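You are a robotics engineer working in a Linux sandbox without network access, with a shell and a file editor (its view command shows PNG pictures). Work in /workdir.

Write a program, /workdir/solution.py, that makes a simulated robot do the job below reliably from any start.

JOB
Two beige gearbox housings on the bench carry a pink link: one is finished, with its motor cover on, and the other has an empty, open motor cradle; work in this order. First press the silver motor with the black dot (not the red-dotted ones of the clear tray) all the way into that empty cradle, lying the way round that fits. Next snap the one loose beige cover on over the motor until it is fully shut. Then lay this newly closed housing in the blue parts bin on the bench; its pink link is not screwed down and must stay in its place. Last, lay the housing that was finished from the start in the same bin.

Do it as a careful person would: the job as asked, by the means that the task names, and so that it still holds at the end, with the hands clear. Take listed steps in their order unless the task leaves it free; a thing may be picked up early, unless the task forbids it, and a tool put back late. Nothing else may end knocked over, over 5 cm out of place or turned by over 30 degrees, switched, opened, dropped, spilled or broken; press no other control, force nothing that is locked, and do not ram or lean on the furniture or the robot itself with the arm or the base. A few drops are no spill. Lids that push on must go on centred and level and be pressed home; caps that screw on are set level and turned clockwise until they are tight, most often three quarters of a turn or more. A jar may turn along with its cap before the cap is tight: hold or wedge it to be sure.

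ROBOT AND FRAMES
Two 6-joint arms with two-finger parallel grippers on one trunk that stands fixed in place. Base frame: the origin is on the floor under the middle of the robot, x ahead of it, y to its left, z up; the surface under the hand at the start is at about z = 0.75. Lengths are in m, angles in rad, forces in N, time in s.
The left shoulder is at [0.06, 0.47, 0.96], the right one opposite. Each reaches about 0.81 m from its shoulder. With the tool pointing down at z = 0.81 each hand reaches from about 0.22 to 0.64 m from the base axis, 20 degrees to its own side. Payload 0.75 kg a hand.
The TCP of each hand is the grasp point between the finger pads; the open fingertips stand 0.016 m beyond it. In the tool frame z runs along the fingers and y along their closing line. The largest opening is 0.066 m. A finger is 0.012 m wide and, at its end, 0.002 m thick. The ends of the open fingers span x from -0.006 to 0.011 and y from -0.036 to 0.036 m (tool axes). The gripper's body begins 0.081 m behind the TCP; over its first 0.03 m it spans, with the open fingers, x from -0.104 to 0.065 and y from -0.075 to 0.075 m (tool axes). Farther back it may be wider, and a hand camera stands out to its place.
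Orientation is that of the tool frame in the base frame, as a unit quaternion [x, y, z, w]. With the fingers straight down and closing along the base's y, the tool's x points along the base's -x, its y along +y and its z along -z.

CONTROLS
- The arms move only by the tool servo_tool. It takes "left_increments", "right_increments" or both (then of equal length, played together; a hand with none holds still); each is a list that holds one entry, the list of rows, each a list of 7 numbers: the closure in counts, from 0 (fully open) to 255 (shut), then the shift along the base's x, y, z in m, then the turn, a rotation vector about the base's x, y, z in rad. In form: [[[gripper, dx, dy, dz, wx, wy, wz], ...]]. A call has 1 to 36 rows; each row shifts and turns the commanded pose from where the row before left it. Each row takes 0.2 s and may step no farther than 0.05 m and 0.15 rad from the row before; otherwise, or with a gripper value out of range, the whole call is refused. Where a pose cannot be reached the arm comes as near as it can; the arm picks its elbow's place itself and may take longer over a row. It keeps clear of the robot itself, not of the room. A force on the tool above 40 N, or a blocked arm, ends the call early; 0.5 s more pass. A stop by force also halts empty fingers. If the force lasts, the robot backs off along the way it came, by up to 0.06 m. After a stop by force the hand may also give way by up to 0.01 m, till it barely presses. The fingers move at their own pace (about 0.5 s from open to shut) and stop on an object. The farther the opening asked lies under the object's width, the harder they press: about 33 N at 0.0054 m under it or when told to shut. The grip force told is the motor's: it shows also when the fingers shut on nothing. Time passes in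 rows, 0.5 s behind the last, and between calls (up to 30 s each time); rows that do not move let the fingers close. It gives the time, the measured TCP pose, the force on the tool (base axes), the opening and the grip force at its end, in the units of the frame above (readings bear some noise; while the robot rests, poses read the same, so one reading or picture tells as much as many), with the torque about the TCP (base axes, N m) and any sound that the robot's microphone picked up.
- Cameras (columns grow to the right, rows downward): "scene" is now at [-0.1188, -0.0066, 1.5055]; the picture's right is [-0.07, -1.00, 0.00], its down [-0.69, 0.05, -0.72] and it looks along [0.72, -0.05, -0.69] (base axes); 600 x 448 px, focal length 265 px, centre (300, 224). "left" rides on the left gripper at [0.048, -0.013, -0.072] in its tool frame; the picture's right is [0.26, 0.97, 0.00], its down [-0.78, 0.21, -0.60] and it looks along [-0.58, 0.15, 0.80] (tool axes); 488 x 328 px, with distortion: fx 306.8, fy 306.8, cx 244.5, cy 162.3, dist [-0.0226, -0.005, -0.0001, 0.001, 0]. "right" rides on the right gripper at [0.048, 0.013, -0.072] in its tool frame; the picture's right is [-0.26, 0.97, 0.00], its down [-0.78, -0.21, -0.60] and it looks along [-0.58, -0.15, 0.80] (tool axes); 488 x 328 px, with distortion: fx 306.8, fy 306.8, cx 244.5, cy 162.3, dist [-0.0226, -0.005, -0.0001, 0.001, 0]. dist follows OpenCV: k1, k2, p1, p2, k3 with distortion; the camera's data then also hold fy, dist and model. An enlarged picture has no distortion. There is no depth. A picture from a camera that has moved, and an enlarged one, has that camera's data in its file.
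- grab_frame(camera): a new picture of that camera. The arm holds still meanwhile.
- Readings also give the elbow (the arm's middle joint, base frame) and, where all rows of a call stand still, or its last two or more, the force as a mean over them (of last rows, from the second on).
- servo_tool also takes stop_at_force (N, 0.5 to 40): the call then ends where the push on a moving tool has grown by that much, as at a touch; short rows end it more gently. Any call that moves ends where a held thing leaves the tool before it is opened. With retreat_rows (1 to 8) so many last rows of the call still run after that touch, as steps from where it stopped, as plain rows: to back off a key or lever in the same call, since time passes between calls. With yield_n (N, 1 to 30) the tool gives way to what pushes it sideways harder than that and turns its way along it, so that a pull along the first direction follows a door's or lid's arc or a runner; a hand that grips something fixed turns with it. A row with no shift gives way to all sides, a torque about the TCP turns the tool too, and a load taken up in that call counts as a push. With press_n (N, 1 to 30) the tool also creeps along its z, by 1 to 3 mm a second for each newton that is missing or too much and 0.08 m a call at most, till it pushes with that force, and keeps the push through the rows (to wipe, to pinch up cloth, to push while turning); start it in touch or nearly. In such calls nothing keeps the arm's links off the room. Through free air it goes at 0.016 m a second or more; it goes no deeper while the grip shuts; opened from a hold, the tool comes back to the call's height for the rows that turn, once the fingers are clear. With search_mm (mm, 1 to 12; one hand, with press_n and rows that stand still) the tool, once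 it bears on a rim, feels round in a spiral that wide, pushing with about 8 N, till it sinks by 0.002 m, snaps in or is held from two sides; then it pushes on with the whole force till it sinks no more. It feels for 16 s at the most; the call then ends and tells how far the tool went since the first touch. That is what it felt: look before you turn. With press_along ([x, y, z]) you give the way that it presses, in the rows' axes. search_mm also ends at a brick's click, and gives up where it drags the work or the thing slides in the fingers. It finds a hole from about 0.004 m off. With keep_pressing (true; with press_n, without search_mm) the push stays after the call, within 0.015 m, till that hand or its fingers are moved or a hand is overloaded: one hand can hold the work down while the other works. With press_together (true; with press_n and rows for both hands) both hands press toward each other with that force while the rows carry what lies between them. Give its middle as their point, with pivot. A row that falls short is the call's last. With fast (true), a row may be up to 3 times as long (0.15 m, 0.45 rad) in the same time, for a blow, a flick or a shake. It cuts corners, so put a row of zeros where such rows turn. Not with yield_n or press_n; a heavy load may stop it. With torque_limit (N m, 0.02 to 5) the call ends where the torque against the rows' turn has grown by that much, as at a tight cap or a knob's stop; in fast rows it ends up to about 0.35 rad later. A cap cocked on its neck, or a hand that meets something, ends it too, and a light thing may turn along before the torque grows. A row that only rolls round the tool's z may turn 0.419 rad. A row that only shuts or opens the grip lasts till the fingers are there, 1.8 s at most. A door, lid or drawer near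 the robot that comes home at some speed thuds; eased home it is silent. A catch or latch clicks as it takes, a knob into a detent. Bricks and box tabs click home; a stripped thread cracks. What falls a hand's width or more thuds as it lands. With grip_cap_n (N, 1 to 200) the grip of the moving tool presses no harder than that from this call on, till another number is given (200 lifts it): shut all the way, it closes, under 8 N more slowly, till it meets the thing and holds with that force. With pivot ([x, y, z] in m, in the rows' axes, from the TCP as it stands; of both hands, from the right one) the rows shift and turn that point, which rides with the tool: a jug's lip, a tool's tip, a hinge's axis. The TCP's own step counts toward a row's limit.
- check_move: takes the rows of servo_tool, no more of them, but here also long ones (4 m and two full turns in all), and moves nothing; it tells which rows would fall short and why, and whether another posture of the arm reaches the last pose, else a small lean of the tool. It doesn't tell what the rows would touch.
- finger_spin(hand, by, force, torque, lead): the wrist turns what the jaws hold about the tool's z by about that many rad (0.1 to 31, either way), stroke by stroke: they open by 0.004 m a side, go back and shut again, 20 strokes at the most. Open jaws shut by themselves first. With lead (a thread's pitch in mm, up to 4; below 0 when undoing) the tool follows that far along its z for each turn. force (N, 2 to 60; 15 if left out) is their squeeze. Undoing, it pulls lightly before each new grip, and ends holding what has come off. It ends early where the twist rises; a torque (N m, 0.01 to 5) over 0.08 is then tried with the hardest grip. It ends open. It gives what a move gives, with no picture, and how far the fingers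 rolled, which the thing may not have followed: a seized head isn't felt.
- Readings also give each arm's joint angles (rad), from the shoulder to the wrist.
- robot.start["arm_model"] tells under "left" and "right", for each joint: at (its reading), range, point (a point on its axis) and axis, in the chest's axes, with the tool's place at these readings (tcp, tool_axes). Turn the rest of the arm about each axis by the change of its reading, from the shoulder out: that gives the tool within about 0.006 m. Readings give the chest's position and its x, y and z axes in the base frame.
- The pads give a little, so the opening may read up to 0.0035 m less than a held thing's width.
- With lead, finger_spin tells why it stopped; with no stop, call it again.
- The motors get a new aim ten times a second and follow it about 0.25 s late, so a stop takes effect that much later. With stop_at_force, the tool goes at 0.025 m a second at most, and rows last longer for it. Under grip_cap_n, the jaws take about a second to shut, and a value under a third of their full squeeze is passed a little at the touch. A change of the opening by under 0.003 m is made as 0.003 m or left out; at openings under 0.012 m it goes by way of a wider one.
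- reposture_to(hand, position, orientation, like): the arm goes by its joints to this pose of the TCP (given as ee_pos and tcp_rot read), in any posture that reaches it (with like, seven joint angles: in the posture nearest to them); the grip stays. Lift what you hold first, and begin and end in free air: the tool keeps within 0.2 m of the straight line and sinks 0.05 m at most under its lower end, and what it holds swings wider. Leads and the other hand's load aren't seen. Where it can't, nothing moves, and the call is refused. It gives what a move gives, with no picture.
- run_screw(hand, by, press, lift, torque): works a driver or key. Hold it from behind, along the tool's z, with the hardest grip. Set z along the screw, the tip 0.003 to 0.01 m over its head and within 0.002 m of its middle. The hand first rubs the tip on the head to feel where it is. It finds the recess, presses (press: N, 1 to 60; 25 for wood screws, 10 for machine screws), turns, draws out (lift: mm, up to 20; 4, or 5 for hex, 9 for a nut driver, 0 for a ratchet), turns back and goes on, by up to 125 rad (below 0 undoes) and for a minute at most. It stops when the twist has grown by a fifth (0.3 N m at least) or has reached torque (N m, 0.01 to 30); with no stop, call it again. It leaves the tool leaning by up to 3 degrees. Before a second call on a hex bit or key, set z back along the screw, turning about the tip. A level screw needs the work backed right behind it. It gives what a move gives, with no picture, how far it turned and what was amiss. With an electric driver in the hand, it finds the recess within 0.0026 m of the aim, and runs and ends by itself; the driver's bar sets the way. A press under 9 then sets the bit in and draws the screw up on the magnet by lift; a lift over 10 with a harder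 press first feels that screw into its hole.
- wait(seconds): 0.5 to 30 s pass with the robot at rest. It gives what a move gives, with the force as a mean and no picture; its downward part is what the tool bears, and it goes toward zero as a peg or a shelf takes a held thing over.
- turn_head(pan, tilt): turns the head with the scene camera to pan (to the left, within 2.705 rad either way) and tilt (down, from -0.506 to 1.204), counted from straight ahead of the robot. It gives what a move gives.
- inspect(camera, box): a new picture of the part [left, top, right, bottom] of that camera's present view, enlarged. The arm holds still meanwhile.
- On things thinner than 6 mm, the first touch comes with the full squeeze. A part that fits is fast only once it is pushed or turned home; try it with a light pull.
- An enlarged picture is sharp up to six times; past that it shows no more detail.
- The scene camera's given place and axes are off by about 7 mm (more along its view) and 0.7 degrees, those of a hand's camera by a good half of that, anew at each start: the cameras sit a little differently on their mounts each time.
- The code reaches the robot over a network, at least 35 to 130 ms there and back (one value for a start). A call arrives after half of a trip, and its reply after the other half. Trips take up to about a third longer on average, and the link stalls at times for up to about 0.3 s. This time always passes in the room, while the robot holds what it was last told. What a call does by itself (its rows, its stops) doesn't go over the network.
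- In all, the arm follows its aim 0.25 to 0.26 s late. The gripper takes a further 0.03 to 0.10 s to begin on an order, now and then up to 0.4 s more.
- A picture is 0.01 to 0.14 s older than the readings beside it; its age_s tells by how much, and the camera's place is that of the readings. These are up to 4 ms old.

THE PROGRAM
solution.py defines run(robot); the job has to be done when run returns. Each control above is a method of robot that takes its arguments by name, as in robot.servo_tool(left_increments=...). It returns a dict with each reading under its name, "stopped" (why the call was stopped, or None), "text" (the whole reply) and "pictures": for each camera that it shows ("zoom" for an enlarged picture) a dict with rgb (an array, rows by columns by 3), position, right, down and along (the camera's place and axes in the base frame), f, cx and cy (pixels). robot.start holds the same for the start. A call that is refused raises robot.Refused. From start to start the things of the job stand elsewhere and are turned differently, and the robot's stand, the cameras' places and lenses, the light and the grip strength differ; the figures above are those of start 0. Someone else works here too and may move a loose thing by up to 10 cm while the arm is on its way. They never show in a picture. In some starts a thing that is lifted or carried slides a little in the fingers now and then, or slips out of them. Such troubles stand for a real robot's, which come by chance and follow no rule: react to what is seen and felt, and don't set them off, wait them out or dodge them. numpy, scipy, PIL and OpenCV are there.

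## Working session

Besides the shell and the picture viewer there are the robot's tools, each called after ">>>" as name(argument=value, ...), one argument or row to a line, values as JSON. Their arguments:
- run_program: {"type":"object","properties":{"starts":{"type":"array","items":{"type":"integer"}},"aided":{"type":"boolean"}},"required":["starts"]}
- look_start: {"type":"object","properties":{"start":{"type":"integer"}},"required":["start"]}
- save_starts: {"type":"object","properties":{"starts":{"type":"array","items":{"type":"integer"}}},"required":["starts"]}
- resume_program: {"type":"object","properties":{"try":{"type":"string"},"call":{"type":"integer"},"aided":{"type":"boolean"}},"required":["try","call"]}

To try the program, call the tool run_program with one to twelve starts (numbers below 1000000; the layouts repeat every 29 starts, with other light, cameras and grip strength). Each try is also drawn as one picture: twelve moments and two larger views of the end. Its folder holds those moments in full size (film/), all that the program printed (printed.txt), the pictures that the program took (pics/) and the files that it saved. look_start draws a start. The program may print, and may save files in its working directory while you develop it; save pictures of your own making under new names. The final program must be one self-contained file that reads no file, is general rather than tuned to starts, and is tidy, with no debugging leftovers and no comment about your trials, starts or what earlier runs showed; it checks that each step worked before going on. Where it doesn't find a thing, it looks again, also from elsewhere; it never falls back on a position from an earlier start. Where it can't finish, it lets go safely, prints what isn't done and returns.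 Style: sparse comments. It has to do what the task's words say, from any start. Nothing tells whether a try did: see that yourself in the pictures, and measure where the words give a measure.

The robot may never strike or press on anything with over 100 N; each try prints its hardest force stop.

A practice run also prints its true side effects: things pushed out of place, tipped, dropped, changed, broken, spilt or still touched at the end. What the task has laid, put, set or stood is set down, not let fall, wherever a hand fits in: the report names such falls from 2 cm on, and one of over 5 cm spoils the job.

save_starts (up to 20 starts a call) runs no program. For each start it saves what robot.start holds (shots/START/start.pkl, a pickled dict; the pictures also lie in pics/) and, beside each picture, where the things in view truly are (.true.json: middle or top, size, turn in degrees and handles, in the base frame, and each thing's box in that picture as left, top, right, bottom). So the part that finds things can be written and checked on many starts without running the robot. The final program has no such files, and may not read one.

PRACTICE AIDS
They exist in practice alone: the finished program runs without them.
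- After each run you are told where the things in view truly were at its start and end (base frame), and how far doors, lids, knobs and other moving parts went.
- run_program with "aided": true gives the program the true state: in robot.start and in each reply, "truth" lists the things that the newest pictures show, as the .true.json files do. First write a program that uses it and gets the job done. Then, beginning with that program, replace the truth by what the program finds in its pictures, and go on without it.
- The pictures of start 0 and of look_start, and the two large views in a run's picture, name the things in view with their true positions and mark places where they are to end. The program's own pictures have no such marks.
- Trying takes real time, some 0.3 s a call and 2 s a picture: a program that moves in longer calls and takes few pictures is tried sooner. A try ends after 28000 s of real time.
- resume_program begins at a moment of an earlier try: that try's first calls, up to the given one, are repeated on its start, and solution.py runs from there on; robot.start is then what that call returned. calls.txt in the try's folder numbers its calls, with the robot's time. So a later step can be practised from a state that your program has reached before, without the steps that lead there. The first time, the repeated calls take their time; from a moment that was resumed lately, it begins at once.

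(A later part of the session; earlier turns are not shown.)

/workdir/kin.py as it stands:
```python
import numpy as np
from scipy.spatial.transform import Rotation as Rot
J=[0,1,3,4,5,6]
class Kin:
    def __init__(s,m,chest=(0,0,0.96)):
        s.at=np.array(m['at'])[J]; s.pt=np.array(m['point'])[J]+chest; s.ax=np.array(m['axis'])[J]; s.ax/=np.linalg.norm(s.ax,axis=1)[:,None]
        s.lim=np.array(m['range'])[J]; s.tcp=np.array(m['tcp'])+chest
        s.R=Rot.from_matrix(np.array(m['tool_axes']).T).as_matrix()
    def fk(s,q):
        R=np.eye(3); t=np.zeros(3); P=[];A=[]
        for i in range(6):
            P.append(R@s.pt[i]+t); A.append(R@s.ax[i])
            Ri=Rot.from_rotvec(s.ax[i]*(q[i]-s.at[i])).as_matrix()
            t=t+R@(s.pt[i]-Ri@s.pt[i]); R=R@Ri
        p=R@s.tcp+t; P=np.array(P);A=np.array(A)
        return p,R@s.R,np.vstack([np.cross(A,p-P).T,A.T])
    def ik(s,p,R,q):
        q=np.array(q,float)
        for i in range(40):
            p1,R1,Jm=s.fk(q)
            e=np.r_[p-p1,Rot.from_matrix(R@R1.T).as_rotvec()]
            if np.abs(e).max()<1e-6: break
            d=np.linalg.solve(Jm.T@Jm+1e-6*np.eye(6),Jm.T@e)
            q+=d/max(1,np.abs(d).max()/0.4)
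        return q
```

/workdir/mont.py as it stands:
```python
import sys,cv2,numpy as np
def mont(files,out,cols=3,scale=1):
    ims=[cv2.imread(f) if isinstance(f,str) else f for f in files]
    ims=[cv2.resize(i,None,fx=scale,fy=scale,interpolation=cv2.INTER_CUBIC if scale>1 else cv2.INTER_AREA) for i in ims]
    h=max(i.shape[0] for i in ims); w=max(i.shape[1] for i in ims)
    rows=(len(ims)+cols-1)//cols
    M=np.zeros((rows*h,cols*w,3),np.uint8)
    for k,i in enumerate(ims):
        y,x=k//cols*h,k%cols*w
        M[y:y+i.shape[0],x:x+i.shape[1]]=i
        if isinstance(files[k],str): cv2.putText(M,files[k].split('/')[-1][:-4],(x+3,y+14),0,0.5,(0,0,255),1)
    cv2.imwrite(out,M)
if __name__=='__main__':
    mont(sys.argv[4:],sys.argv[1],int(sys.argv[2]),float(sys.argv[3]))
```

```bash
cd /workdir; python3 - <<'E'
import pickle,numpy as np
from kin import *
np.set_printoptions(precision=3,suppress=True,linewidth=200)
m,L=pickle.load(open('runs/005_start7/log.pkl','rb'))
K=Kin(m['right'])
for back in (0.2,0.18,0.15,0.1):
  E=[];T=[];Q=[]
  for i,(tag,h,p,R,r) in enumerate(L):
    if h!='right': continue
    q=np.array(r['right_joint angles'])[J]
    qc=K.ik(p,R,q)
    p1,R1,Jm=K.fk(q)
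    F=np.array(r['right_force'])
    tau=Jm.T@np.r_[F,r['right_ft_torque']+np.cross(-back*R1[:,2],F)]
    E.append(q-qc);T.append(tau);Q.append(q)
  E=np.array(E);T=np.array(T)
  print(back)
  for j in range(6):
    a=np.polyfit(E[:,j],T[:,j],1); print(j,'k %.1f off mrad %.1f res %.3f'%(a[0],-a[1]/a[0]*1000,np.std(T[:,j]-np.polyval(a,E[:,j]))),'tau range',T[:,j].min().round(2),T[:,j].max().round(2), 'corr',np.corrcoef(E[:,j],T[:,j])[0,1].round(2))
E
```

```text
0.2
0 k 65.8 off mrad -3.7 res 0.260 tau range -0.62 0.95 corr 0.43
1 k 140.8 off mrad -10.6 res 0.413 tau range -2.76 4.43 corr 0.97
2 k 162.9 off mrad 23.6 res 0.989 tau range -2.2 2.56 corr 0.75
3 k -1.9 off mrad 4.5 res 0.061 tau range -0.13 0.12 corr -0.06
4 k 30.3 off mrad -11.1 res 0.234 tau range -0.39 0.37 corr 0.52
5 k 6.4 off mrad -7.0 res 0.029 tau range -0.13 0.1 corr 0.59
0.18
0 k 65.9 off mrad -3.7 res 0.260 tau range -0.62 0.95 corr 0.43
1 k 128.7 off mrad -11.0 res 0.401 tau range -2.86 3.97 corr 0.97
2 k 189.9 off mrad 23.7 res 1.108 tau range -2.42 2.9 corr 0.76
3 k -2.4 off mrad 5.3 res 0.061 tau range -0.13 0.12 corr -0.08
4 k 7.5 off mrad -17.3 res 0.170 tau range -0.47 0.46 corr 0.2
5 k 6.4 off mrad -7.0 res 0.029 tau range -0.13 0.1 corr 0.59
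0.15
0 k 65.9 off mrad -3.8 res 0.260 tau range -0.62 0.95 corr 0.43
1 k 110.7 off mrad -11.7 res 0.528 tau range -3.02 3.28 corr 0.94
2 k 230.5 off mrad 23.8 res 1.302 tau range -3.14 3.55 corr 0.77
3 k -3.1 off mrad 6.0 res 0.065 tau range -0.16 0.13 corr -0.09
4 k -26.6 off mrad -6.8 res 0.413 tau range -0.87 0.8 corr -0.29
5 k 6.4 off mrad -7.0 res 0.029 tau range -0.13 0.1 corr 0.59
0.1
0 k 65.9 off mrad -3.8 res 0.260 tau range -0.62 0.95 corr 0.43
1 k 80.5 off mrad -13.4 res 0.912 tau range -3.27 3.19 corr 0.75
2 k 298.0 off mrad 23.9 res 1.652 tau range -4.33 4.63 corr 0.78
3 k -4.2 off mrad 6.7 res 0.078 tau range -0.2 0.17 corr -0.1
4 k -83.5 off mrad -8.4 res 0.941 tau range -2.07 1.91 corr -0.39
5 k 6.4 off mrad -7.0 res 0.029 tau range -0.13 0.1 corr 0.59
```

```bash
cd /workdir; { cat kin.py; cat <<'E'
import pickle
def down(yaw):
    return Rot.from_euler('z',yaw).as_matrix()@np.diag([-1.,1,-1])
LOG=[]
class A:
    def __init__(s,robot,h):
        s.r=robot; s.h=h; s.last=robot.start; s.g=0; s.p,s.R=s.pose(); s.R=down(0); s.K=Kin(robot.start['arm_model'][h])
    def pose(s):
        return np.array(s.last[s.h+'_ee_pos']),Rot.from_quat(s.last[s.h+'_tcp_rot']).as_matrix()
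    def q(s): return np.array(s.last[s.h+'_joint angles'])[J]
    def log(s,tag):
        LOG.append((tag,s.h,s.p.copy(),s.R.copy(),{k:v for k,v in s.last.items() if k not in('pictures','truth')}))
    def go(s,p,R,tag='',pad=0,**k):
        d=np.array(p)-s.p; w=Rot.from_matrix(R@s.R.T).as_rotvec()
        n=int(max(np.linalg.norm(d)/0.04,np.linalg.norm(w)/0.14))+1
        rows=[[s.g,*(d/n),*(w/n)] for i in range(n)]+[[s.g,0,0,0,0,0,0]]*pad
        s.last=s.r.servo_tool(**{s.h+'_increments':[[list(map(float,r)) for r in rows]]},**k)
        s.p=np.array(p,float); s.R=R
        s.log(tag)
    def wait(s,t):
        s.last=s.r.wait(seconds=t); s.log('wait')

def run(robot):
    R=A(robot,'right'); L=A(robot,'left')
    L.go([0.3,0.35,1.0],down(0))
    p0=np.array([0.30,-0.03,0.84]); R0=down(0.5)
    R.go(p0,R0,'init')
    for t in (0.5,0.5,1,2,4,8): R.wait(t)
    for i in range(4): R.go(p0,R0,'hold')
    q=R.K.ik(p0,R0,R.q())
    for j,steps in ((5,[20,20,-20,-20]),(1,[8]*3+[-8]*7),(2,[6]*6+[-6]*6),(4,[5]*5+[-5]*5)):
        for d in steps:
            q[j]+=d*1e-3
            R.go(*R.K.fk(q)[:2],'j%d'%j)
        R.wait(0.5); R.wait(2)
    pickle.dump((robot.start['arm_model'],LOG),open('log.pkl','wb'))
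E
} > solution.py; cat > showq.py <<'E'
import pickle,sys,numpy as np
from kin import *
np.set_printoptions(precision=1,suppress=True,linewidth=200,formatter={'float':lambda v:'%5.1f'%v})
m,L=pickle.load(open(sys.argv[1]+'/log.pkl','rb'))
K=Kin(m['right']); q0=None
for i,(tag,h,p,R,r) in enumerate(L):
    if h!='right': continue
    q=np.array(r['right_joint angles'])[J]
    pm=np.array(r['right_ee_pos'])
    qc=K.ik(p,R,q)
    if q0 is None: q0=qc.copy(); p0=p
    print('%4s %5.1f'%(tag,r['time']),(pm-p0)*1000,'qc',((qc-q0)*1000).round().astype(int),'q',((q-q0)*1000).round().astype(int),'F',np.array(r['right_force']),np.array(r['right_ft_torque'])*10)
E
```

```text
(no output)
```

>>> run_program(
  starts=[7],
)

```text
start 7: the program ran to its end; ended at 71 s after 56 calls; force stops 0; side effects: none; picture: runs/006_start7/film.png
truly, at the start (base frame, m): black-dotted motor middle [0.309, 0.007, 0.757], turned 110.0 degrees; motor cradle of the housing with a loose link top [0.248, -0.094, 0.752], turned 54.0 degrees; housing with a loose link middle [0.287, -0.102, 0.761], turned 54.0 degrees; pin bin top [0.52, -0.01, 0.754], turned 90.0 degrees; closed motor housing middle [0.285, 0.276, 0.761], turned -167.0 degrees; motor cover middle [0.37, 0.1, 0.756], turned 90.0 degrees; motor cover middle [0.296, 0.237, 0.767], turned -167.0 degrees; bare housing middle [0.511, 0.246, 0.761], turned 81.0 degrees; pin bin middle [0.52, -0.01, 0.787], turned 90.0 degrees; reject dish middle [0.49, -0.165, 0.762], turned 90.0 degrees; marker pen middle [0.56, -0.17, 0.759], turned 102.0 degrees; screw tray middle [0.565, 0.375, 0.758], turned 93.0 degrees; bare housing middle [0.509, 0.497, 0.761], turned 94.0 degrees; toy motor middle [0.675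, -0.119, 0.772], turned 92.0 degrees; toy motor middle [0.675, -0.144, 0.772], turned 91.0 degrees; toy motor middle [0.676, -0.169, 0.772], turned 92.0 degrees
truly, at the end (base frame, m): black-dotted motor middle [0.309, 0.007, 0.757], turned 110.0 degrees; motor cradle of the housing with a loose link top [0.248, -0.094, 0.752], turned 54.0 degrees; housing with a loose link middle [0.287, -0.102, 0.761], turned 54.0 degrees; closed motor housing middle [0.285, 0.276, 0.761], turned -167.0 degrees; crank link middle [0.281, -0.082, 0.767], turned 54.0 degrees; motor cover middle [0.37, 0.1, 0.756], turned 90.0 degrees; pin bin middle [0.52, -0.01, 0.787], turned 90.0 degrees; reject dish middle [0.49, -0.165, 0.762], turned 90.0 degrees; motor cover middle [0.296, 0.237, 0.767], turned -167.0 degrees; marker pen middle [0.56, -0.17, 0.759], turned 102.0 degrees; bare housing middle [0.511, 0.246, 0.761], turned 81.0 degrees; bare housing middle [0.509, 0.497, 0.761], turned 94.0 degrees; screw tray middle [0.565, 0.375, 0.758], turned 93.0 degrees; toy motor middle [0.675, -0.119, 0.772], turned 92.0 degrees; bare housing middle [0.514, 0.565, 0.761], turned 87.0 degrees; toy motor middle [0.675, -0.144, 0.772], turned 91.0 degrees
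```

```bash
cd /workdir; python3 showq.py $(ls -d runs/* | tail -1)
```

```text
init   3.6 [ -1.4  -1.1   8.6] qc [0 0 0 0 0 0] q [ -2 -19   5   5  12   6] F [  2.5   3.9   5.6] [ -1.9   1.6  -0.5]
wait   4.7 [ -1.5  -1.0   7.0] qc [0 0 0 0 0 0] q [  0 -19  10   5   3   4] F [  2.7   4.1   4.9] [ -2.1   2.3  -0.5]
wait   5.8 [ -1.7  -1.2   6.6] qc [0 0 0 0 0 0] q [  0 -19  10   5   3   4] F [  2.1   2.1   5.2] [ -2.0   2.1  -0.8]
wait   7.4 [ -2.0  -1.3   6.0] qc [0 0 0 0 0 0] q [  0 -19  12   5   2   4] F [  1.3   2.5   4.2] [ -1.8   2.1  -0.6]
wait  10.0 [ -2.1  -1.5   5.4] qc [0 0 0 0 0 0] q [  0 -18  14   5   2   4] F [  0.8  -0.2   3.5] [ -1.6   1.4  -1.0]
wait  14.6 [ -2.8  -2.1   4.2] qc [0 0 0 0 0 0] q [  1 -18  16   3   2   4] F [ -1.0  -1.8   4.1] [ -1.1   1.4  -0.4]
wait  23.2 [ -3.0  -2.1   3.0] qc [0 0 0 0 0 0] q [  1 -14  16   3   2   4] F [ -0.6  -2.6   2.8] [ -0.3   0.6  -0.3]
hold  24.0 [ -3.1  -2.1   2.9] qc [0 0 0 0 0 0] q [  1 -14  16   3   2   4] F [ -1.7  -2.2   1.8] [ -0.2   0.9  -0.3]
hold  24.8 [ -3.1  -2.1   2.8] qc [0 0 0 0 0 0] q [  1 -14  16   3   0   4] F [ -1.2  -1.9   2.5] [ -0.4   0.8  -0.1]
hold  25.6 [ -3.1  -2.2   2.7] qc [0 0 0 0 0 0] q [  1 -14  16   3   0   4] F [ -1.4  -2.6   1.2] [ -0.6   0.3  -0.4]
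hold  26.4 [ -3.1  -2.2   2.6] qc [0 0 0 0 0 0] q [  1 -14  16   3   0   4] F [ -1.2  -2.6   2.0] [ -0.6   0.6  -0.2]
  j5  27.2 [ -3.3  -3.2   2.5] qc [ 0  0  0  0  0 20] q [  1 -14  16   2   5  20] F [ -8.4 -15.9  -0.2] [  3.1  -0.8   0.1]
  j5  28.1 [ -3.1  -2.9   2.5] qc [ 0  0  0  0  0 40] q [  1 -14  16   2   3  32] F [ -0.1   0.8   2.1] [ -2.9   1.4   0.3]
  j5  28.8 [ -3.1  -2.9   2.4] qc [ 0  0  0  0  0 20] q [  1 -14  16   2   3  25] F [ -3.8  -3.6   2.8] [ -2.9   1.2  -0.5]
  j5  29.6 [ -3.0  -2.9   2.4] qc [0 0 0 0 0 0] q [  1 -14  16   2   3   1] F [ -3.5  -3.7   2.4] [ -2.5   1.4  -0.2]
wait  30.7 [ -2.9  -2.9   2.3] qc [0 0 0 0 0 0] q [  1 -14  16   2   3   1] F [ -2.9  -3.3   1.4] [ -2.6   0.6  -0.6]
wait  33.3 [ -3.0  -3.0   2.3] qc [0 0 0 0 0 0] q [  1 -12  16   2   3   1] F [ -2.0  -3.2   2.2] [ -2.3   1.2  -0.2]
  j1  34.1 [ -3.2  -3.3   0.9] qc [0 8 0 0 0 0] q [  0 -11  16   5   5  -1] F [ -7.5 -12.4   1.6] [  2.0  -2.5   0.1]
  j1  34.9 [ -3.9  -4.9  -3.7] qc [ 0 16  0  0  0  0] q [ 0  0 16  5  7 -1] F [ -9.1 -13.0   1.1] [  2.9  -1.5   0.0]
  j1  35.7 [ -3.6  -4.3  -5.1] qc [ 0 24  0  0  0  0] q [ 0  2 14  5  2 -1] F [  0.2   1.6   4.8] [ -2.7   1.7  -0.2]
  j1  36.5 [ -3.9  -5.6  -5.0] qc [ 0 16  0  0  0  0] q [ 0  3 14  5  9 -1] F [ -8.7 -15.0   1.1] [  2.8  -1.3  -0.2]
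  j1  37.4 [ -4.2  -5.5  -4.9] qc [0 8 0 0 0 0] q [ 0  3 14  7  9 -3] F [ -4.7  -6.2   0.2] [ -2.4   0.1   0.2]
  j1  38.1 [ -3.9  -5.6  -4.7] qc [0 0 0 0 0 0] q [ 0  3 14  5 10 -3] F [ -3.8  -7.9  -3.0] [  3.3  -1.0  -0.6]
  j1  39.0 [ -3.8  -5.6  -4.5] qc [ 0 -8  0  0  0  0] q [ 0  3 12  5 12 -3] F [ -2.8  -4.2  -4.6] [  2.8  -1.7   0.0]
  j1  39.7 [ -3.4  -5.4  -4.4] qc [  0 -16   0   0   0   0] q [ 0  2 12  3 10 -3] F [  3.5   7.0  -4.6] [ -0.5   1.2  -0.4]
  j1  40.5 [ -3.4  -5.3  -4.1] qc [  0 -24   0   0   0   0] q [ 0  2 12  3 10 -3] F [  4.3   7.2  -5.5] [ -3.2   0.8   0.0]
  j1  41.4 [ -2.6  -3.6   1.4] qc [  0 -32   0   0   0   0] q [-2 -9 12  7  9 -5] F [  6.3  13.2  -3.9] [ -3.2   0.8   0.2]
wait  42.5 [ -2.5  -3.5   1.8] qc [  0 -32   0   0   0   0] q [ -2 -11  12   7   9  -5] F [  5.7   9.6  -6.2] [ -1.2   0.3  -0.2]
wait  45.1 [ -2.1  -3.4   2.4] qc [  0 -32   0   0   0   0] q [ -2 -12  12   5   9  -5] F [  6.6  10.5  -5.3] [ -0.4   1.4  -0.2]
  j2  46.0 [ -2.0  -3.1   2.2] qc [  0 -32   6   0   0   0] q [ -2 -12  14   5   5  -5] F [  8.1  14.7  -4.6] [  1.1   0.3  -0.3]
  j2  46.9 [ -3.3  -5.3   0.6] qc [  0 -32  12   0   0   0] q [ -2 -12  21   5   7  -5] F [  9.2  18.3  -3.7] [ -2.5   1.2   0.5]
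  j2  47.7 [ -3.4  -5.4   0.8] qc [  0 -32  18   0   0   0] q [ -2 -12  21   5   7  -5] F [  7.6  13.8  -4.8] [  1.3  -0.8  -0.3]
  j2  48.5 [ -4.5  -7.7  -1.0] qc [  0 -32  24   0   0   0] q [ -2 -14  28   3   7  -5] F [  7.6  12.9  -3.5] [  3.4  -0.8   0.0]
  j2  49.3 [ -5.4  -9.8  -2.8] qc [  0 -32  30   0   0   0] q [ -2 -14  35   3   7  -5] F [  8.1  16.1  -4.5] [ -1.5   0.9   0.3]
  j2  50.2 [ -6.3 -11.9  -4.4] qc [  0 -32  36   0   0   0] q [ -2 -14  42   2   7  -5] F [  5.4  10.0  -4.7] [  2.0  -0.7   0.0]
  j2  51.0 [ -6.9 -12.6  -4.2] qc [  0 -32  30   0   0   0] q [ -2 -14  42   3  12  -5] F [ -2.8  -3.9  -6.4] [  2.1  -2.4   0.2]
  j2  51.8 [ -6.1 -11.6  -3.7] qc [  0 -32  24   0   0   0] q [ -2 -14  42   2   9  -5] F [  1.2   2.3  -5.4] [ -2.9   1.0   0.2]
  j2  52.6 [ -5.0  -9.7  -1.1] qc [  0 -32  18   0   0   0] q [ -2 -16  33   2  10  -5] F [ -5.2  -6.1  -6.7] [  2.4  -1.8   0.7]
  j2  53.4 [ -4.2  -8.1  -0.6] qc [  0 -32  12   0   0   0] q [ -2 -16  31   2   5  -5] F [  3.2   6.9  -5.0] [ -2.8   0.8   0.0]
  j2  54.2 [ -2.9  -5.8   2.0] qc [  0 -32   6   0   0   0] q [ -2 -16  21   2   9  -5] F [ -3.6  -6.7  -6.7] [  2.5  -2.1   0.2]
  j2  55.0 [ -2.2  -4.5   2.5] qc [  0 -32   0   0   0   0] q [ -2 -16  21   2   3  -3] F [  3.0   5.8  -5.4] [ -2.9   1.1   0.2]
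wait  56.1 [ -2.1  -4.3   2.9] qc [  0 -32   0   0   0   0] q [ -2 -18  19   2   3  -3] F [  3.3   5.1  -4.3] [ -2.7   1.4   0.2]
wait  58.7 [ -2.1  -3.7   3.6] qc [  0 -32   0   0   0   0] q [ -2 -18  19   2   2  -3] F [  2.8   5.7  -3.9] [ -2.6   1.2   0.3]
  j4  59.5 [ -2.2  -4.0   4.9] qc [  0 -32   0   0   5   0] q [ -2 -18  16   3  10  -3] F [ -2.7  -8.1  -5.4] [  2.9  -1.5   0.3]
  j4  60.3 [ -2.4  -4.2   5.2] qc [  0 -32   0   0  10   0] q [ -2 -19  14   3  12  -3] F [  0.2  -0.8  -4.7] [  2.3  -1.9   0.6]
  j4  61.1 [ -2.5  -4.2   5.4] qc [  0 -32   0   0  15   0] q [ -2 -19  14   3  14  -3] F [  6.6  10.5  -3.5] [  0.5  -0.6   0.0]
  j4  61.9 [ -4.4  -7.1   5.9] qc [  0 -32   0   0  20   0] q [ -2 -19  14   5  30  -5] F [ -2.9  -3.3  -6.6] [  2.1  -2.4   0.0]
  j4  62.7 [ -4.4  -6.9   6.2] qc [  0 -32   0   0  25   0] q [ -2 -19  14   5  30  -5] F [  6.0  10.9  -3.4] [ -2.3   0.5   0.4]
  j4  63.5 [ -4.5  -6.9   6.3] qc [  0 -32   0   0  20   0] q [ -2 -19  14   5  31  -5] F [ -4.0  -7.9  -5.5] [  2.4  -2.2   0.1]
  j4  64.3 [ -3.5  -6.0   6.6] qc [  0 -32   0   0  15   0] q [ -2 -19  12   3  26  -5] F [  1.1   0.3  -3.5] [ -2.4   2.0   0.2]
  j4  65.2 [ -3.2  -5.0   7.4] qc [  0 -32   0   0  10   0] q [ -2 -21  10   3  26  -5] F [ -4.3  -8.9  -4.7] [  1.0   0.3  -0.6]
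  j4  66.0 [ -2.8  -3.9   7.7] qc [  0 -32   0   0   5   0] q [ -2 -21   9   5  21  -3] F [ -2.1  -1.4  -1.4] [ -2.9   2.1   0.0]
  j4  66.8 [ -2.3  -3.1   7.9] qc [  0 -32   0   0   0   0] q [  0 -21   9   3  17  -3] F [  1.1   1.7  -2.1] [ -2.5   2.7  -0.1]
wait  67.9 [ -2.3  -2.9   8.2] qc [  0 -32   0   0   0   0] q [  0 -21   9   3  17  -3] F [ -1.6  -2.9  -2.4] [ -2.0   2.1  -0.3]
wait  70.5 [ -1.9  -2.5   8.8] qc [  0 -32   0   0   0   0] q [  0 -21   7   3  17  -3] F [ -0.8  -1.7  -2.7] [ -1.7   1.9  -0.2]
```

```bash
cd /workdir; cat > base0.py <<'E'
import numpy as np, pickle, cv2
from scipy.spatial.transform import Rotation as Rot
J=[0,1,3,4,5,6]
def rx(a): return Rot.from_euler('x',a).as_matrix()
def ry(a): return Rot.from_euler('y',a).as_matrix()
def rz(a): return Rot.from_euler('z',a).as_matrix()
DOWN=np.diag([-1.,1,-1])
L1,L2,L3,BEND=0.30594,0.3,0.2,0.19740
LO=np.array([-3.05,-1.81,0.035,-3.05,-1.83,-3.05]);HI=np.array([3.05,1.2217,3.1,3.05,2.199,3.05])
def fk(q,s):
    A=rz(s*q[0]); b=q[1]+q[2]
    W=np.array([0.06,-0.47*s,0.96])+A@[L1*np.sin(q[1]+BEND)+L2*np.sin(b),0,L1*np.cos(q[1]+BEND)+L2*np.cos(b)]
    R=A@ry(b)@rz(s*q[3])@ry(q[4])@rz(s*q[5])
    return W+L3*R[:,2],R
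def ik(p,R,s):
    d=np.array(p)-L3*R[:,2]-[0.06,-0.47*s,0.96]
    phi=np.arctan2(d[1],d[0]); D=np.linalg.norm(d)
    c=(D*D-L1*L1-L2*L2)/(2*L1*L2)
    if abs(c)>1: return None
    e=np.arccos(c); a=np.arctan2(np.hypot(d[0],d[1]),d[2])-np.arctan2(L2*np.sin(e),L1+L2*c)
    M=(rz(phi)@ry(a+e)).T@R
    return np.array([s*phi,a-BEND,e+BEND,s*np.arctan2(M[1,2],M[0,2]),np.arccos(np.clip(M[2,2],-1,1)),s*np.arctan2(M[2,1],-M[2,0])])
def ok(q,m=0.04): return q is not None and np.all(q>LO+m) and np.all(q<HI-m)
LOG=[]
class A:
    def __init__(s,robot,h):
        s.r=robot; s.h=h; s.s=1 if h=='right' else -1; s.last=robot.start; s.g=0; s.p,s.R=s.pose(); s.R=DOWN.copy()
        s.cam=np.array([0.048,0.013*s.s,-0.072]); s.al=np.array([-0.58,-0.15*s.s,0.80])
    def pose(s):
        return np.array(s.last[s.h+'_ee_pos']),Rot.from_quat(s.last[s.h+'_tcp_rot']).as_matrix()
    def path(s,poses,**k):
        rows=[]
        for p,R in poses:
            d=np.array(p)-s.p; w=Rot.from_matrix(R@s.R.T).as_rotvec()
            n=int(max(np.linalg.norm(d)/0.04,np.linalg.norm(w)/0.14))+1
            rows+=[[float(v) for v in (s.g,*(d/n),*(w/n))] for i in range(n)]
            s.p=np.array(p,float); s.R=R
        for i in range(0,len(rows),36):
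            s.last=s.r.servo_tool(**{s.h+'_increments':[rows[i:i+36]]},**k)
            if s.last['stopped']: print('STOP',s.last['stopped']); s.p,s.R=s.pose(); break
    def go(s,p,R,**k): s.path([(p,R)],**k)
    def goq(s,p,R,lift=0.0):
        q0=ik(s.p,s.R,s.s); q1=ik(p,R,s.s)
        n=int(np.abs(q1-q0).max()/0.12)+1
        P=[]
        for t in np.arange(1,n+1)/n:
            R_=fk(q0+(q1-q0)*t,s.s)[1]
            P.append((s.p+(np.array(p)-s.p)*t+[0,0,lift*np.sin(np.pi*t)],R_))
        s.path(P)
    def zoom(s,X,half,cam=None,tag=''):
        p,R=s.pose()
        right=np.array([-0.26*s.s,0.97,0]); dn=np.array([-0.78,-0.21*s.s,-0.6])
        d=R.T@(np.array(X)-p)-s.cam
        z=d@s.al; u=244.5+306.8*d@right/z; v=162.3+306.8*d@dn/z
        h=min(max(306.8*half/z,28),163); w=h*488/328
        u=np.clip(u,w,488-w); v=np.clip(v,h,328-h)
        r=s.r.inspect(camera=s.h,box=[int(u-w),int(v-h),int(u+w),int(v+h)])
        LOG.append(dict(tag=tag,hand=s.h,p=p,R=R,pic=r['pictures']['zoom'],q=s.last[s.h+'_joint angles'],width=s.last[s.h+'_width']))
def truth(robot):
    T={}
    for t in robot.start['truth']:
        if t['name']=='motor cover' and t['centre'][2]>0.76: continue
        if 'centre' in t: T[t['name']]=(np.array(t['centre']),rz(np.radians(t['yaw'])))
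    return T
E
{ cat base0.py; cat <<'E'
def run(robot):
    T=truth(robot)
    R=A(robot,'right'); L=A(robot,'left')
    L.go([0.3,0.38,1.0],DOWN)
    def orbit(a,name,tag,centre,subs,views):
        c,Ro=T[name]; n=0
        todo=[]
        for tilt,dist,step in views:
            for yaw in np.arange(0,360,step)+tilt*20:
                Rm=rz(np.radians(yaw))@ry(tilt)@DOWN
                p=c+Ro@centre-Rm@a.al*dist-Rm@a.cam
                q=ik(p,Rm,a.s)
                body=[p+Rm@[x,y,z] for x in(-0.104,0.065) for y in(-0.075,0.075) for z in (-0.081,-0.11)]
                if ok(q) and q[4]>0.3 and not any(b[0]>0.405 and abs(b[1]+0.01)<0.09 and b[2]<0.845 or b[0]<0.19 and b[2]<0.87 or b[2]<0.80 for b in body): todo.append((q[5],p,Rm))
        todo.sort(key=lambda t:t[0])
        if todo: a.goq(todo[0][1]+[0,0,0.06],todo[0][2])
        for _,p,Rm in todo:
            a.goq(p,Rm,0.02); a.last=robot.wait(seconds=1.0)
            for X,half in subs: a.zoom(c+Ro@X,half,tag=tag+str(n))
            n+=1
        print(name,n)
        a.go(a.p+[0,0,0.08],a.R)
    orbit(R,'housing with a loose link','open',[0,0.01,0],[([0,0,0],0.068),([0,0.036,0],0.036)],[(0,0.17,30),(0.5,0.16,90),(-0.35,0.2,60)])
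    orbit(R,'black-dotted motor','motor',[0,0,0],[([0,0,0],0.028)],[(0,0.14,45),(0.5,0.14,120),(-0.45,0.18,60)])
    R.goq([0.3,-0.38,1.0],DOWN)
    orbit(L,'closed motor housing','closed',[0,0.01,0],[([0,0,0],0.068),([0,0.04,0],0.038)],[(0,0.17,60),(-0.5,0.23,60)])
    orbit(L,'motor cover','cover',[0,0,0],[([0,0,0],0.038)],[(0,0.16,45),(0.4,0.16,120),(-0.45,0.21,60)])
    pickle.dump((T,LOG),open('log.pkl','wb'))
E
} > solution.py; python3 -c "
exec(open('base0.py').read())
print(fk(np.array([0.894, 0.229, 1.382, 0.0, 1.543, 0.892]),1)); print(fk(np.array([0.742, 0.264, 1.414, 0.002, 1.477, 0.74]),-1))
print(ik(np.array([0.3945, -0.0064, 0.8472]),Rot.from_quat([-0.001, 0.992, 0.007, -0.127]).as_matrix(),1),[0.874, 1.22, 0.0, 0.239, 0.211, 1.831, 0.913])
"
```

```text
(array([ 0.32543271, -0.13960354,  1.02650385]), array([[-0.99996773, -0.00203752, -0.00777051],
       [-0.00196232,  0.9999513 , -0.00967231],
       [ 0.00778983, -0.00965675, -0.99992303]]))
(array([0.3780198 , 0.17791072, 1.00186672]), array([[-0.99993527,  0.00184184, -0.01122794],
       [ 0.00175666,  0.99996964,  0.00759202],
       [ 0.01124158,  0.00757181, -0.99990814]]))
[0.8750056  1.22297278 0.23128276 0.21100579 1.83641737 0.91331964] [0.874, 1.22, 0.0, 0.239, 0.211, 1.831, 0.913]
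```

>>> run_program(
  starts=[7],
  aided=true,
)

```text
start 7: the program ran to its end; ended at 227 s after 183 calls; force stops 0; side effects: none; picture: runs/007_start7/film.png
truly, at the start (base frame, m): black-dotted motor middle [0.309, 0.007, 0.757], turned 110.0 degrees; motor cradle of the housing with a loose link top [0.248, -0.094, 0.752], turned 54.0 degrees; housing with a loose link middle [0.287, -0.102, 0.761], turned 54.0 degrees; pin bin top [0.52, -0.01, 0.754], turned 90.0 degrees; closed motor housing middle [0.285, 0.276, 0.761], turned -167.0 degrees; motor cover middle [0.37, 0.1, 0.756], turned 90.0 degrees; motor cover middle [0.296, 0.237, 0.767], turned -167.0 degrees; bare housing middle [0.511, 0.246, 0.761], turned 81.0 degrees; pin bin middle [0.52, -0.01, 0.787], turned 90.0 degrees; reject dish middle [0.49, -0.165, 0.762], turned 90.0 degrees; marker pen middle [0.56, -0.17, 0.759], turned 102.0 degrees; screw tray middle [0.565, 0.375, 0.758], turned 93.0 degrees; bare housing middle [0.509, 0.497, 0.761], turned 94.0 degrees; toy motor middle [0.675, -0.119, 0.772], turned 92.0 degrees; toy motor middle [0.675, -0.144, 0.772], turned 91.0 degrees; toy motor middle [0.676, -0.169, 0.772], turned 92.0 degrees
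truly, at the end (base frame, m): black-dotted motor middle [0.265, 0.09, 0.757], turned 99.0 degrees; motor cradle of the housing with a loose link top [0.248, -0.094, 0.752], turned 54.0 degrees; housing with a loose link middle [0.287, -0.102, 0.761], turned 54.0 degrees; pin bin top [0.527, -0.009, 0.754], turned 88.0 degrees; closed motor housing middle [0.285, 0.276, 0.761], turned -167.0 degrees; motor cover middle [0.37, 0.1, 0.756], turned 90.0 degrees; pin bin middle [0.527, -0.009, 0.787], turned 88.0 degrees; motor cover middle [0.296, 0.237, 0.767], turned -167.0 degrees; bare housing middle [0.511, 0.246, 0.761], turned 81.0 degrees; reject dish middle [0.49, -0.165, 0.762], turned 90.0 degrees; marker pen middle [0.56, -0.17, 0.759], turned 102.0 degrees; parts scale middle [0.545, -0.37, 0.759], turned 90.0 degrees; toy motor middle [0.675, -0.119, 0.772], turned 92.0 degrees; toy motor middle [0.675, -0.144, 0.772], turned 91.0 degrees; screw tray middle [0.565, 0.375, 0.758], turned 93.0 degrees; toy motor middle [0.717, -0.093, 0.772], turned 90.0 degrees
truly, parts that move: parts scale tare button slides from 0 (shut) to 2 (open) mm: -0 at the start, -0 to -0 on the way, -0 at the end
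housing with a loose link 18
black-dotted motor 10
closed motor housing 9
motor cover 11
```

```bash
cd /workdir; python3 - <<'E'
import pickle,cv2,numpy as np
from mont import mont
T,L=pickle.load(open('runs/007_start7/log.pkl','rb'))
def lab(i):
    im=L[i]['pic']['rgb'][:,:,::-1].copy(); cv2.putText(im,str(i),(3,20),0,0.7,(0,0,255),2); return im
mont([lab(i) for i in range(1,36,2)],'v/a.png',4,0.85)
mont([lab(i) for i in range(36,len(L))],'v/b.png',6,0.6)
E
```

```text
(no output)
```

View /workdir/v/a.png

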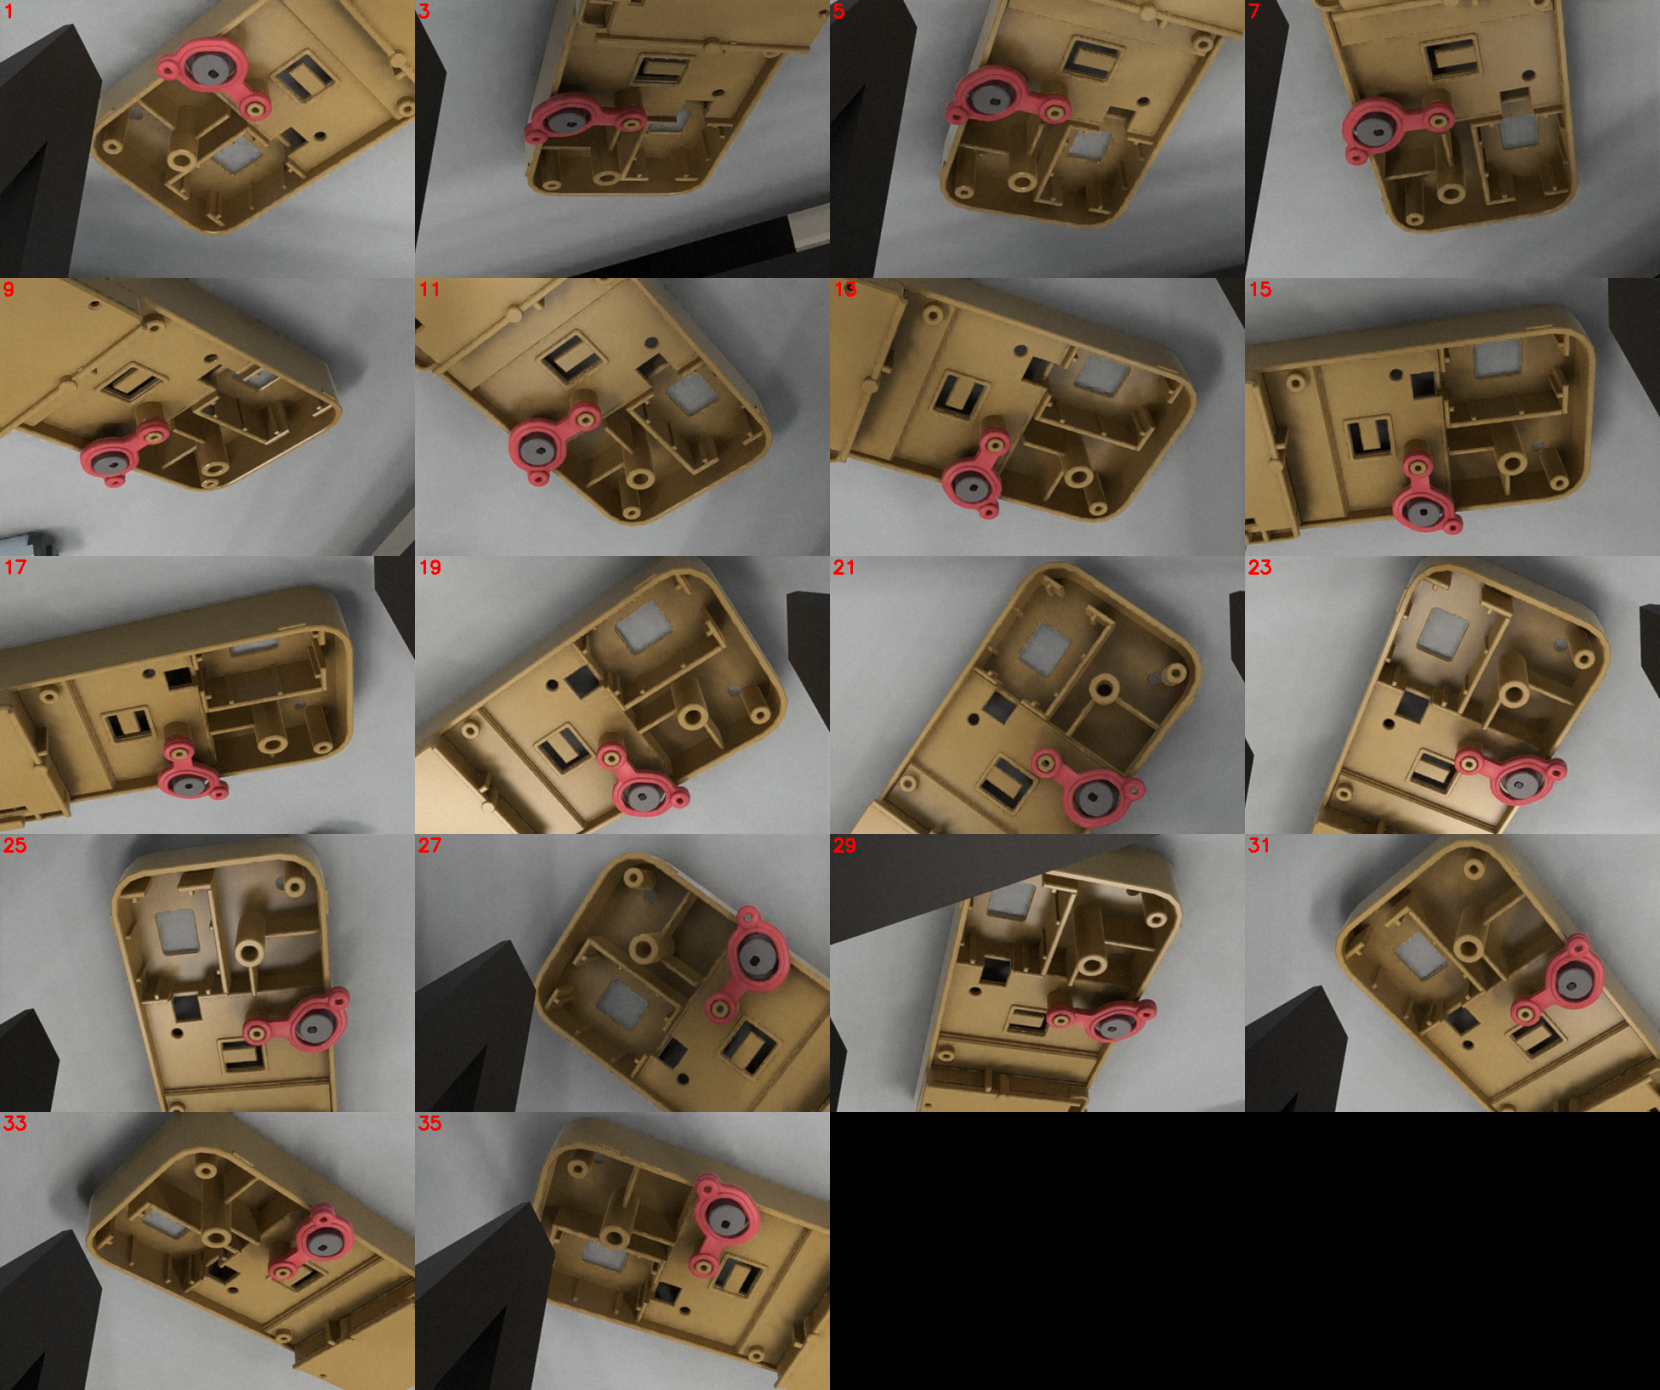

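View /workdir/v/b.png

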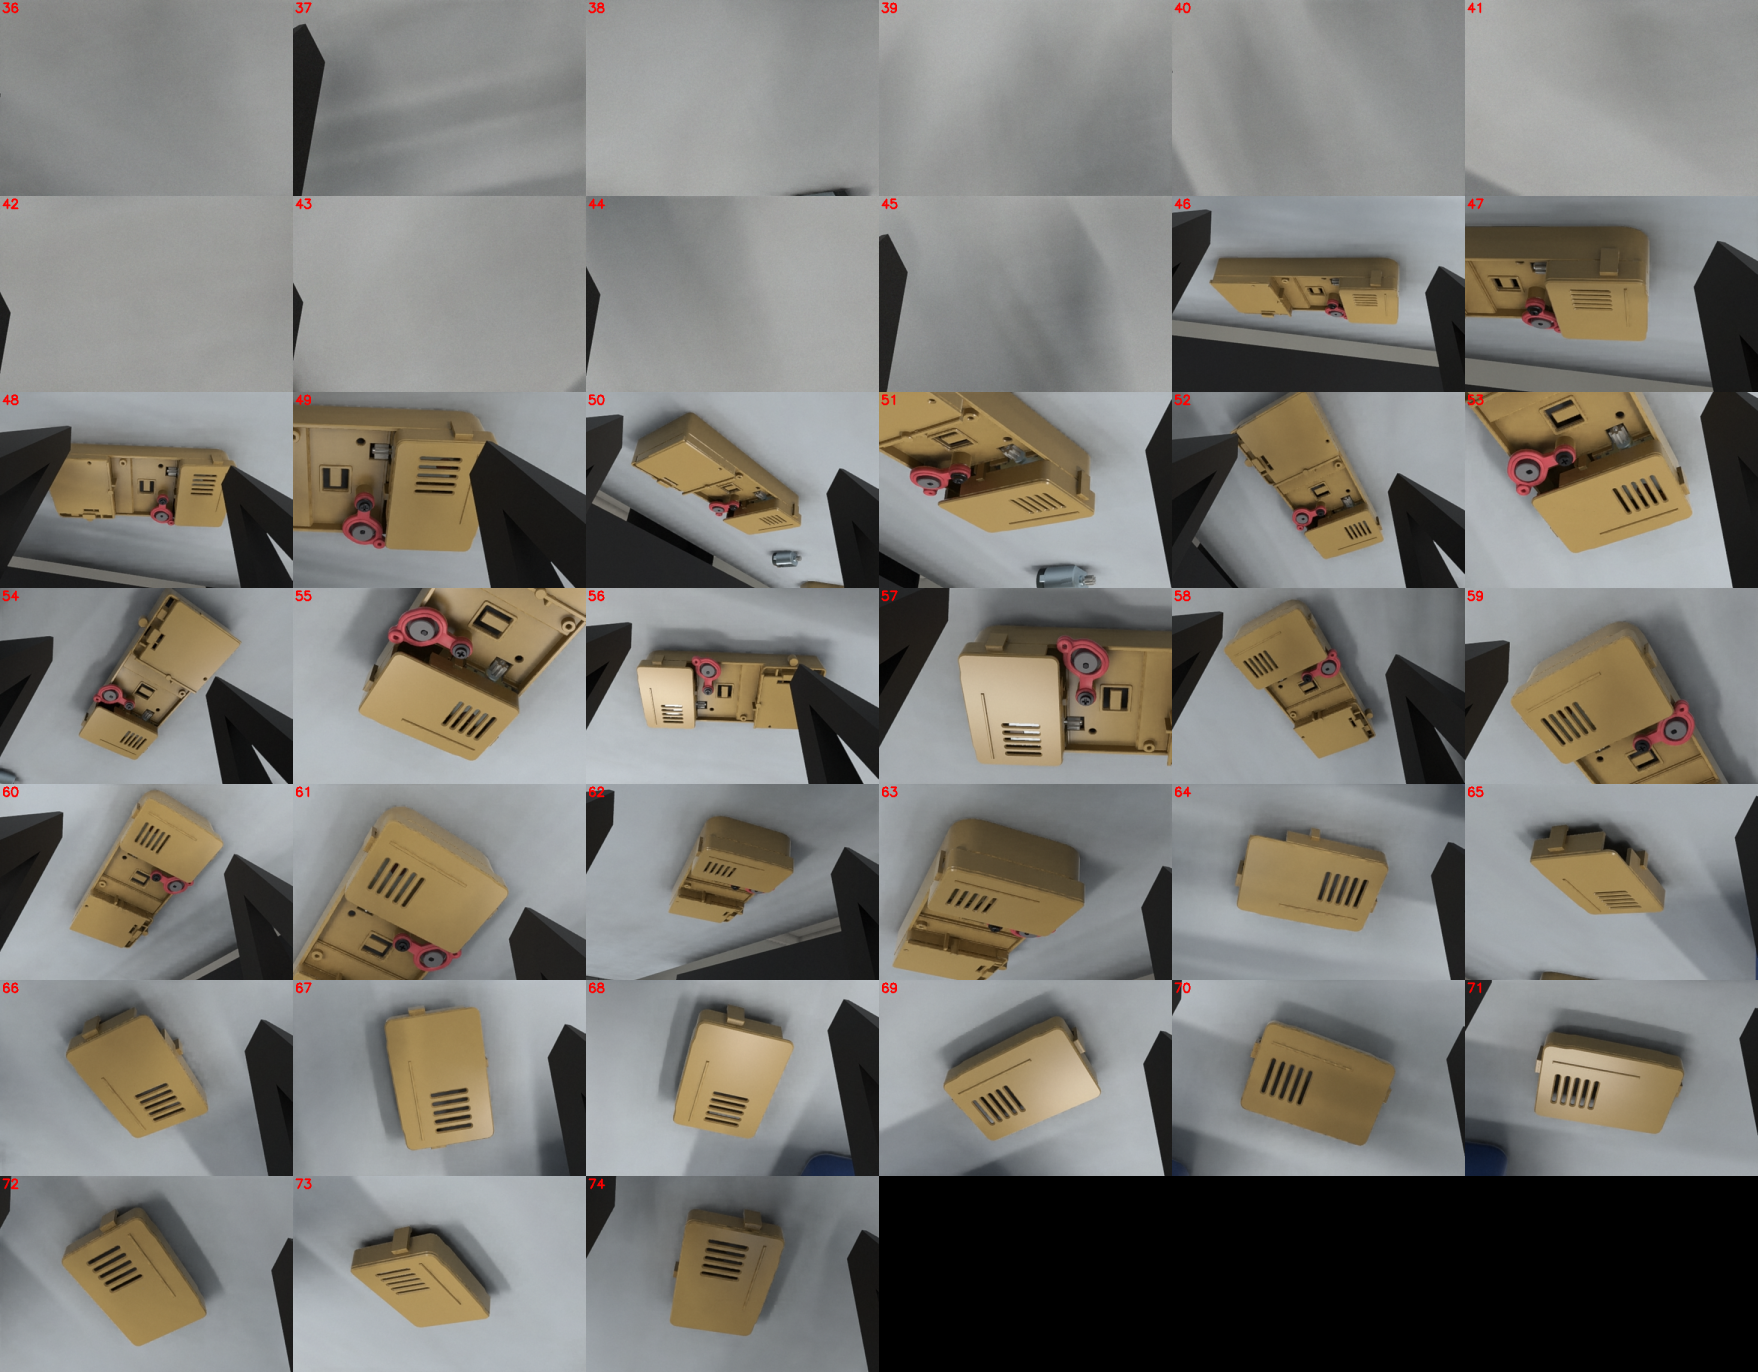

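```bash
cd /workdir; cat > vz.py <<'E'
import pickle,cv2,numpy as np
from scipy.spatial.transform import Rotation as Rot
from mont import mont
def camRt(pic):
    R=np.array([pic['right'],pic['down'],pic['along']]); u,_,v=np.linalg.svd(R); R=u@v
    return R,-R@np.array(pic['position'])
def proj(pic,R,t,X):
    Y=np.asarray(X,float)@R.T+t
    return np.stack([pic['cx']+pic['f']*Y[...,0]/Y[...,2],pic['cy']+pic['f']*Y[...,1]/Y[...,2]],-1)
def rect(pic,R,t,o,a,b,ra,rb,s,grid=5,gain=1.3):
    """mm units; plane o + a*u + b*v ; u to the right, v up"""
    u=np.arange(ra[0]*s,ra[1]*s)/s; v=np.arange(rb[1]*s,rb[0]*s,-1)/s
    X=np.array(o)+u[None,:,None]*np.array(a)+v[:,None,None]*np.array(b)
    uv=(proj(pic,R,t,X)-0.5).astype(np.float32)
    im=cv2.remap(np.ascontiguousarray(pic['rgb'][:,:,::-1]),uv[...,0],uv[...,1],cv2.INTER_CUBIC)
    im=np.clip(im*gain,0,255).astype(np.uint8)
    if grid:
        for x in range(int(np.ceil(ra[0]/grid))*grid,int(ra[1])+1,grid):
            for y in range(int(np.ceil(rb[0]/grid))*grid,int(rb[1])+1,grid):
                cv2.drawMarker(im,(int((x-ra[0])*s),int((rb[1]-y)*s)),(255,255,0),0,5,1)
            if x%(2*grid)==0: cv2.putText(im,str(x),(int((x-ra[0])*s)-8,12),0,0.4,(255,0,0),1)
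        for y in range(int(np.ceil(rb[0]/grid))*grid,int(rb[1])+1,grid):
            if y%(2*grid)==0: cv2.putText(im,str(y),(0,int((rb[1]-y)*s)+4),0,0.4,(255,0,0),1)
    return im
def objpose(pic,T):
    R,t=camRt(pic); c,Ro=T; c=np.r_[c[:2],0.75]
    return R@Ro,(R@c+t)*1000
E
python3 - <<'E'
from vz import *
T,L=pickle.load(open('runs/007_start7/log.pkl','rb'))
ims=[]
for i in (20,26,14):
    pic=L[i]['pic']; R,t=objpose(pic,T['housing with a loose link'])
    print(pic['f'],-R.T@t)
    ims.append(rect(pic,R,t,[0,0,12],[1,0,0],[0,1,0],(-36,36),(-68,68),8))
mont(ims,'v/a.png',3,1)
E
```

```text
423.1 [ 11.47956432  36.76995517 185.8       ]
389.5 [ 37.52734163   4.15073848 172.3       ]
420.9 [-99.20636577  22.72877009 156.7       ]
```

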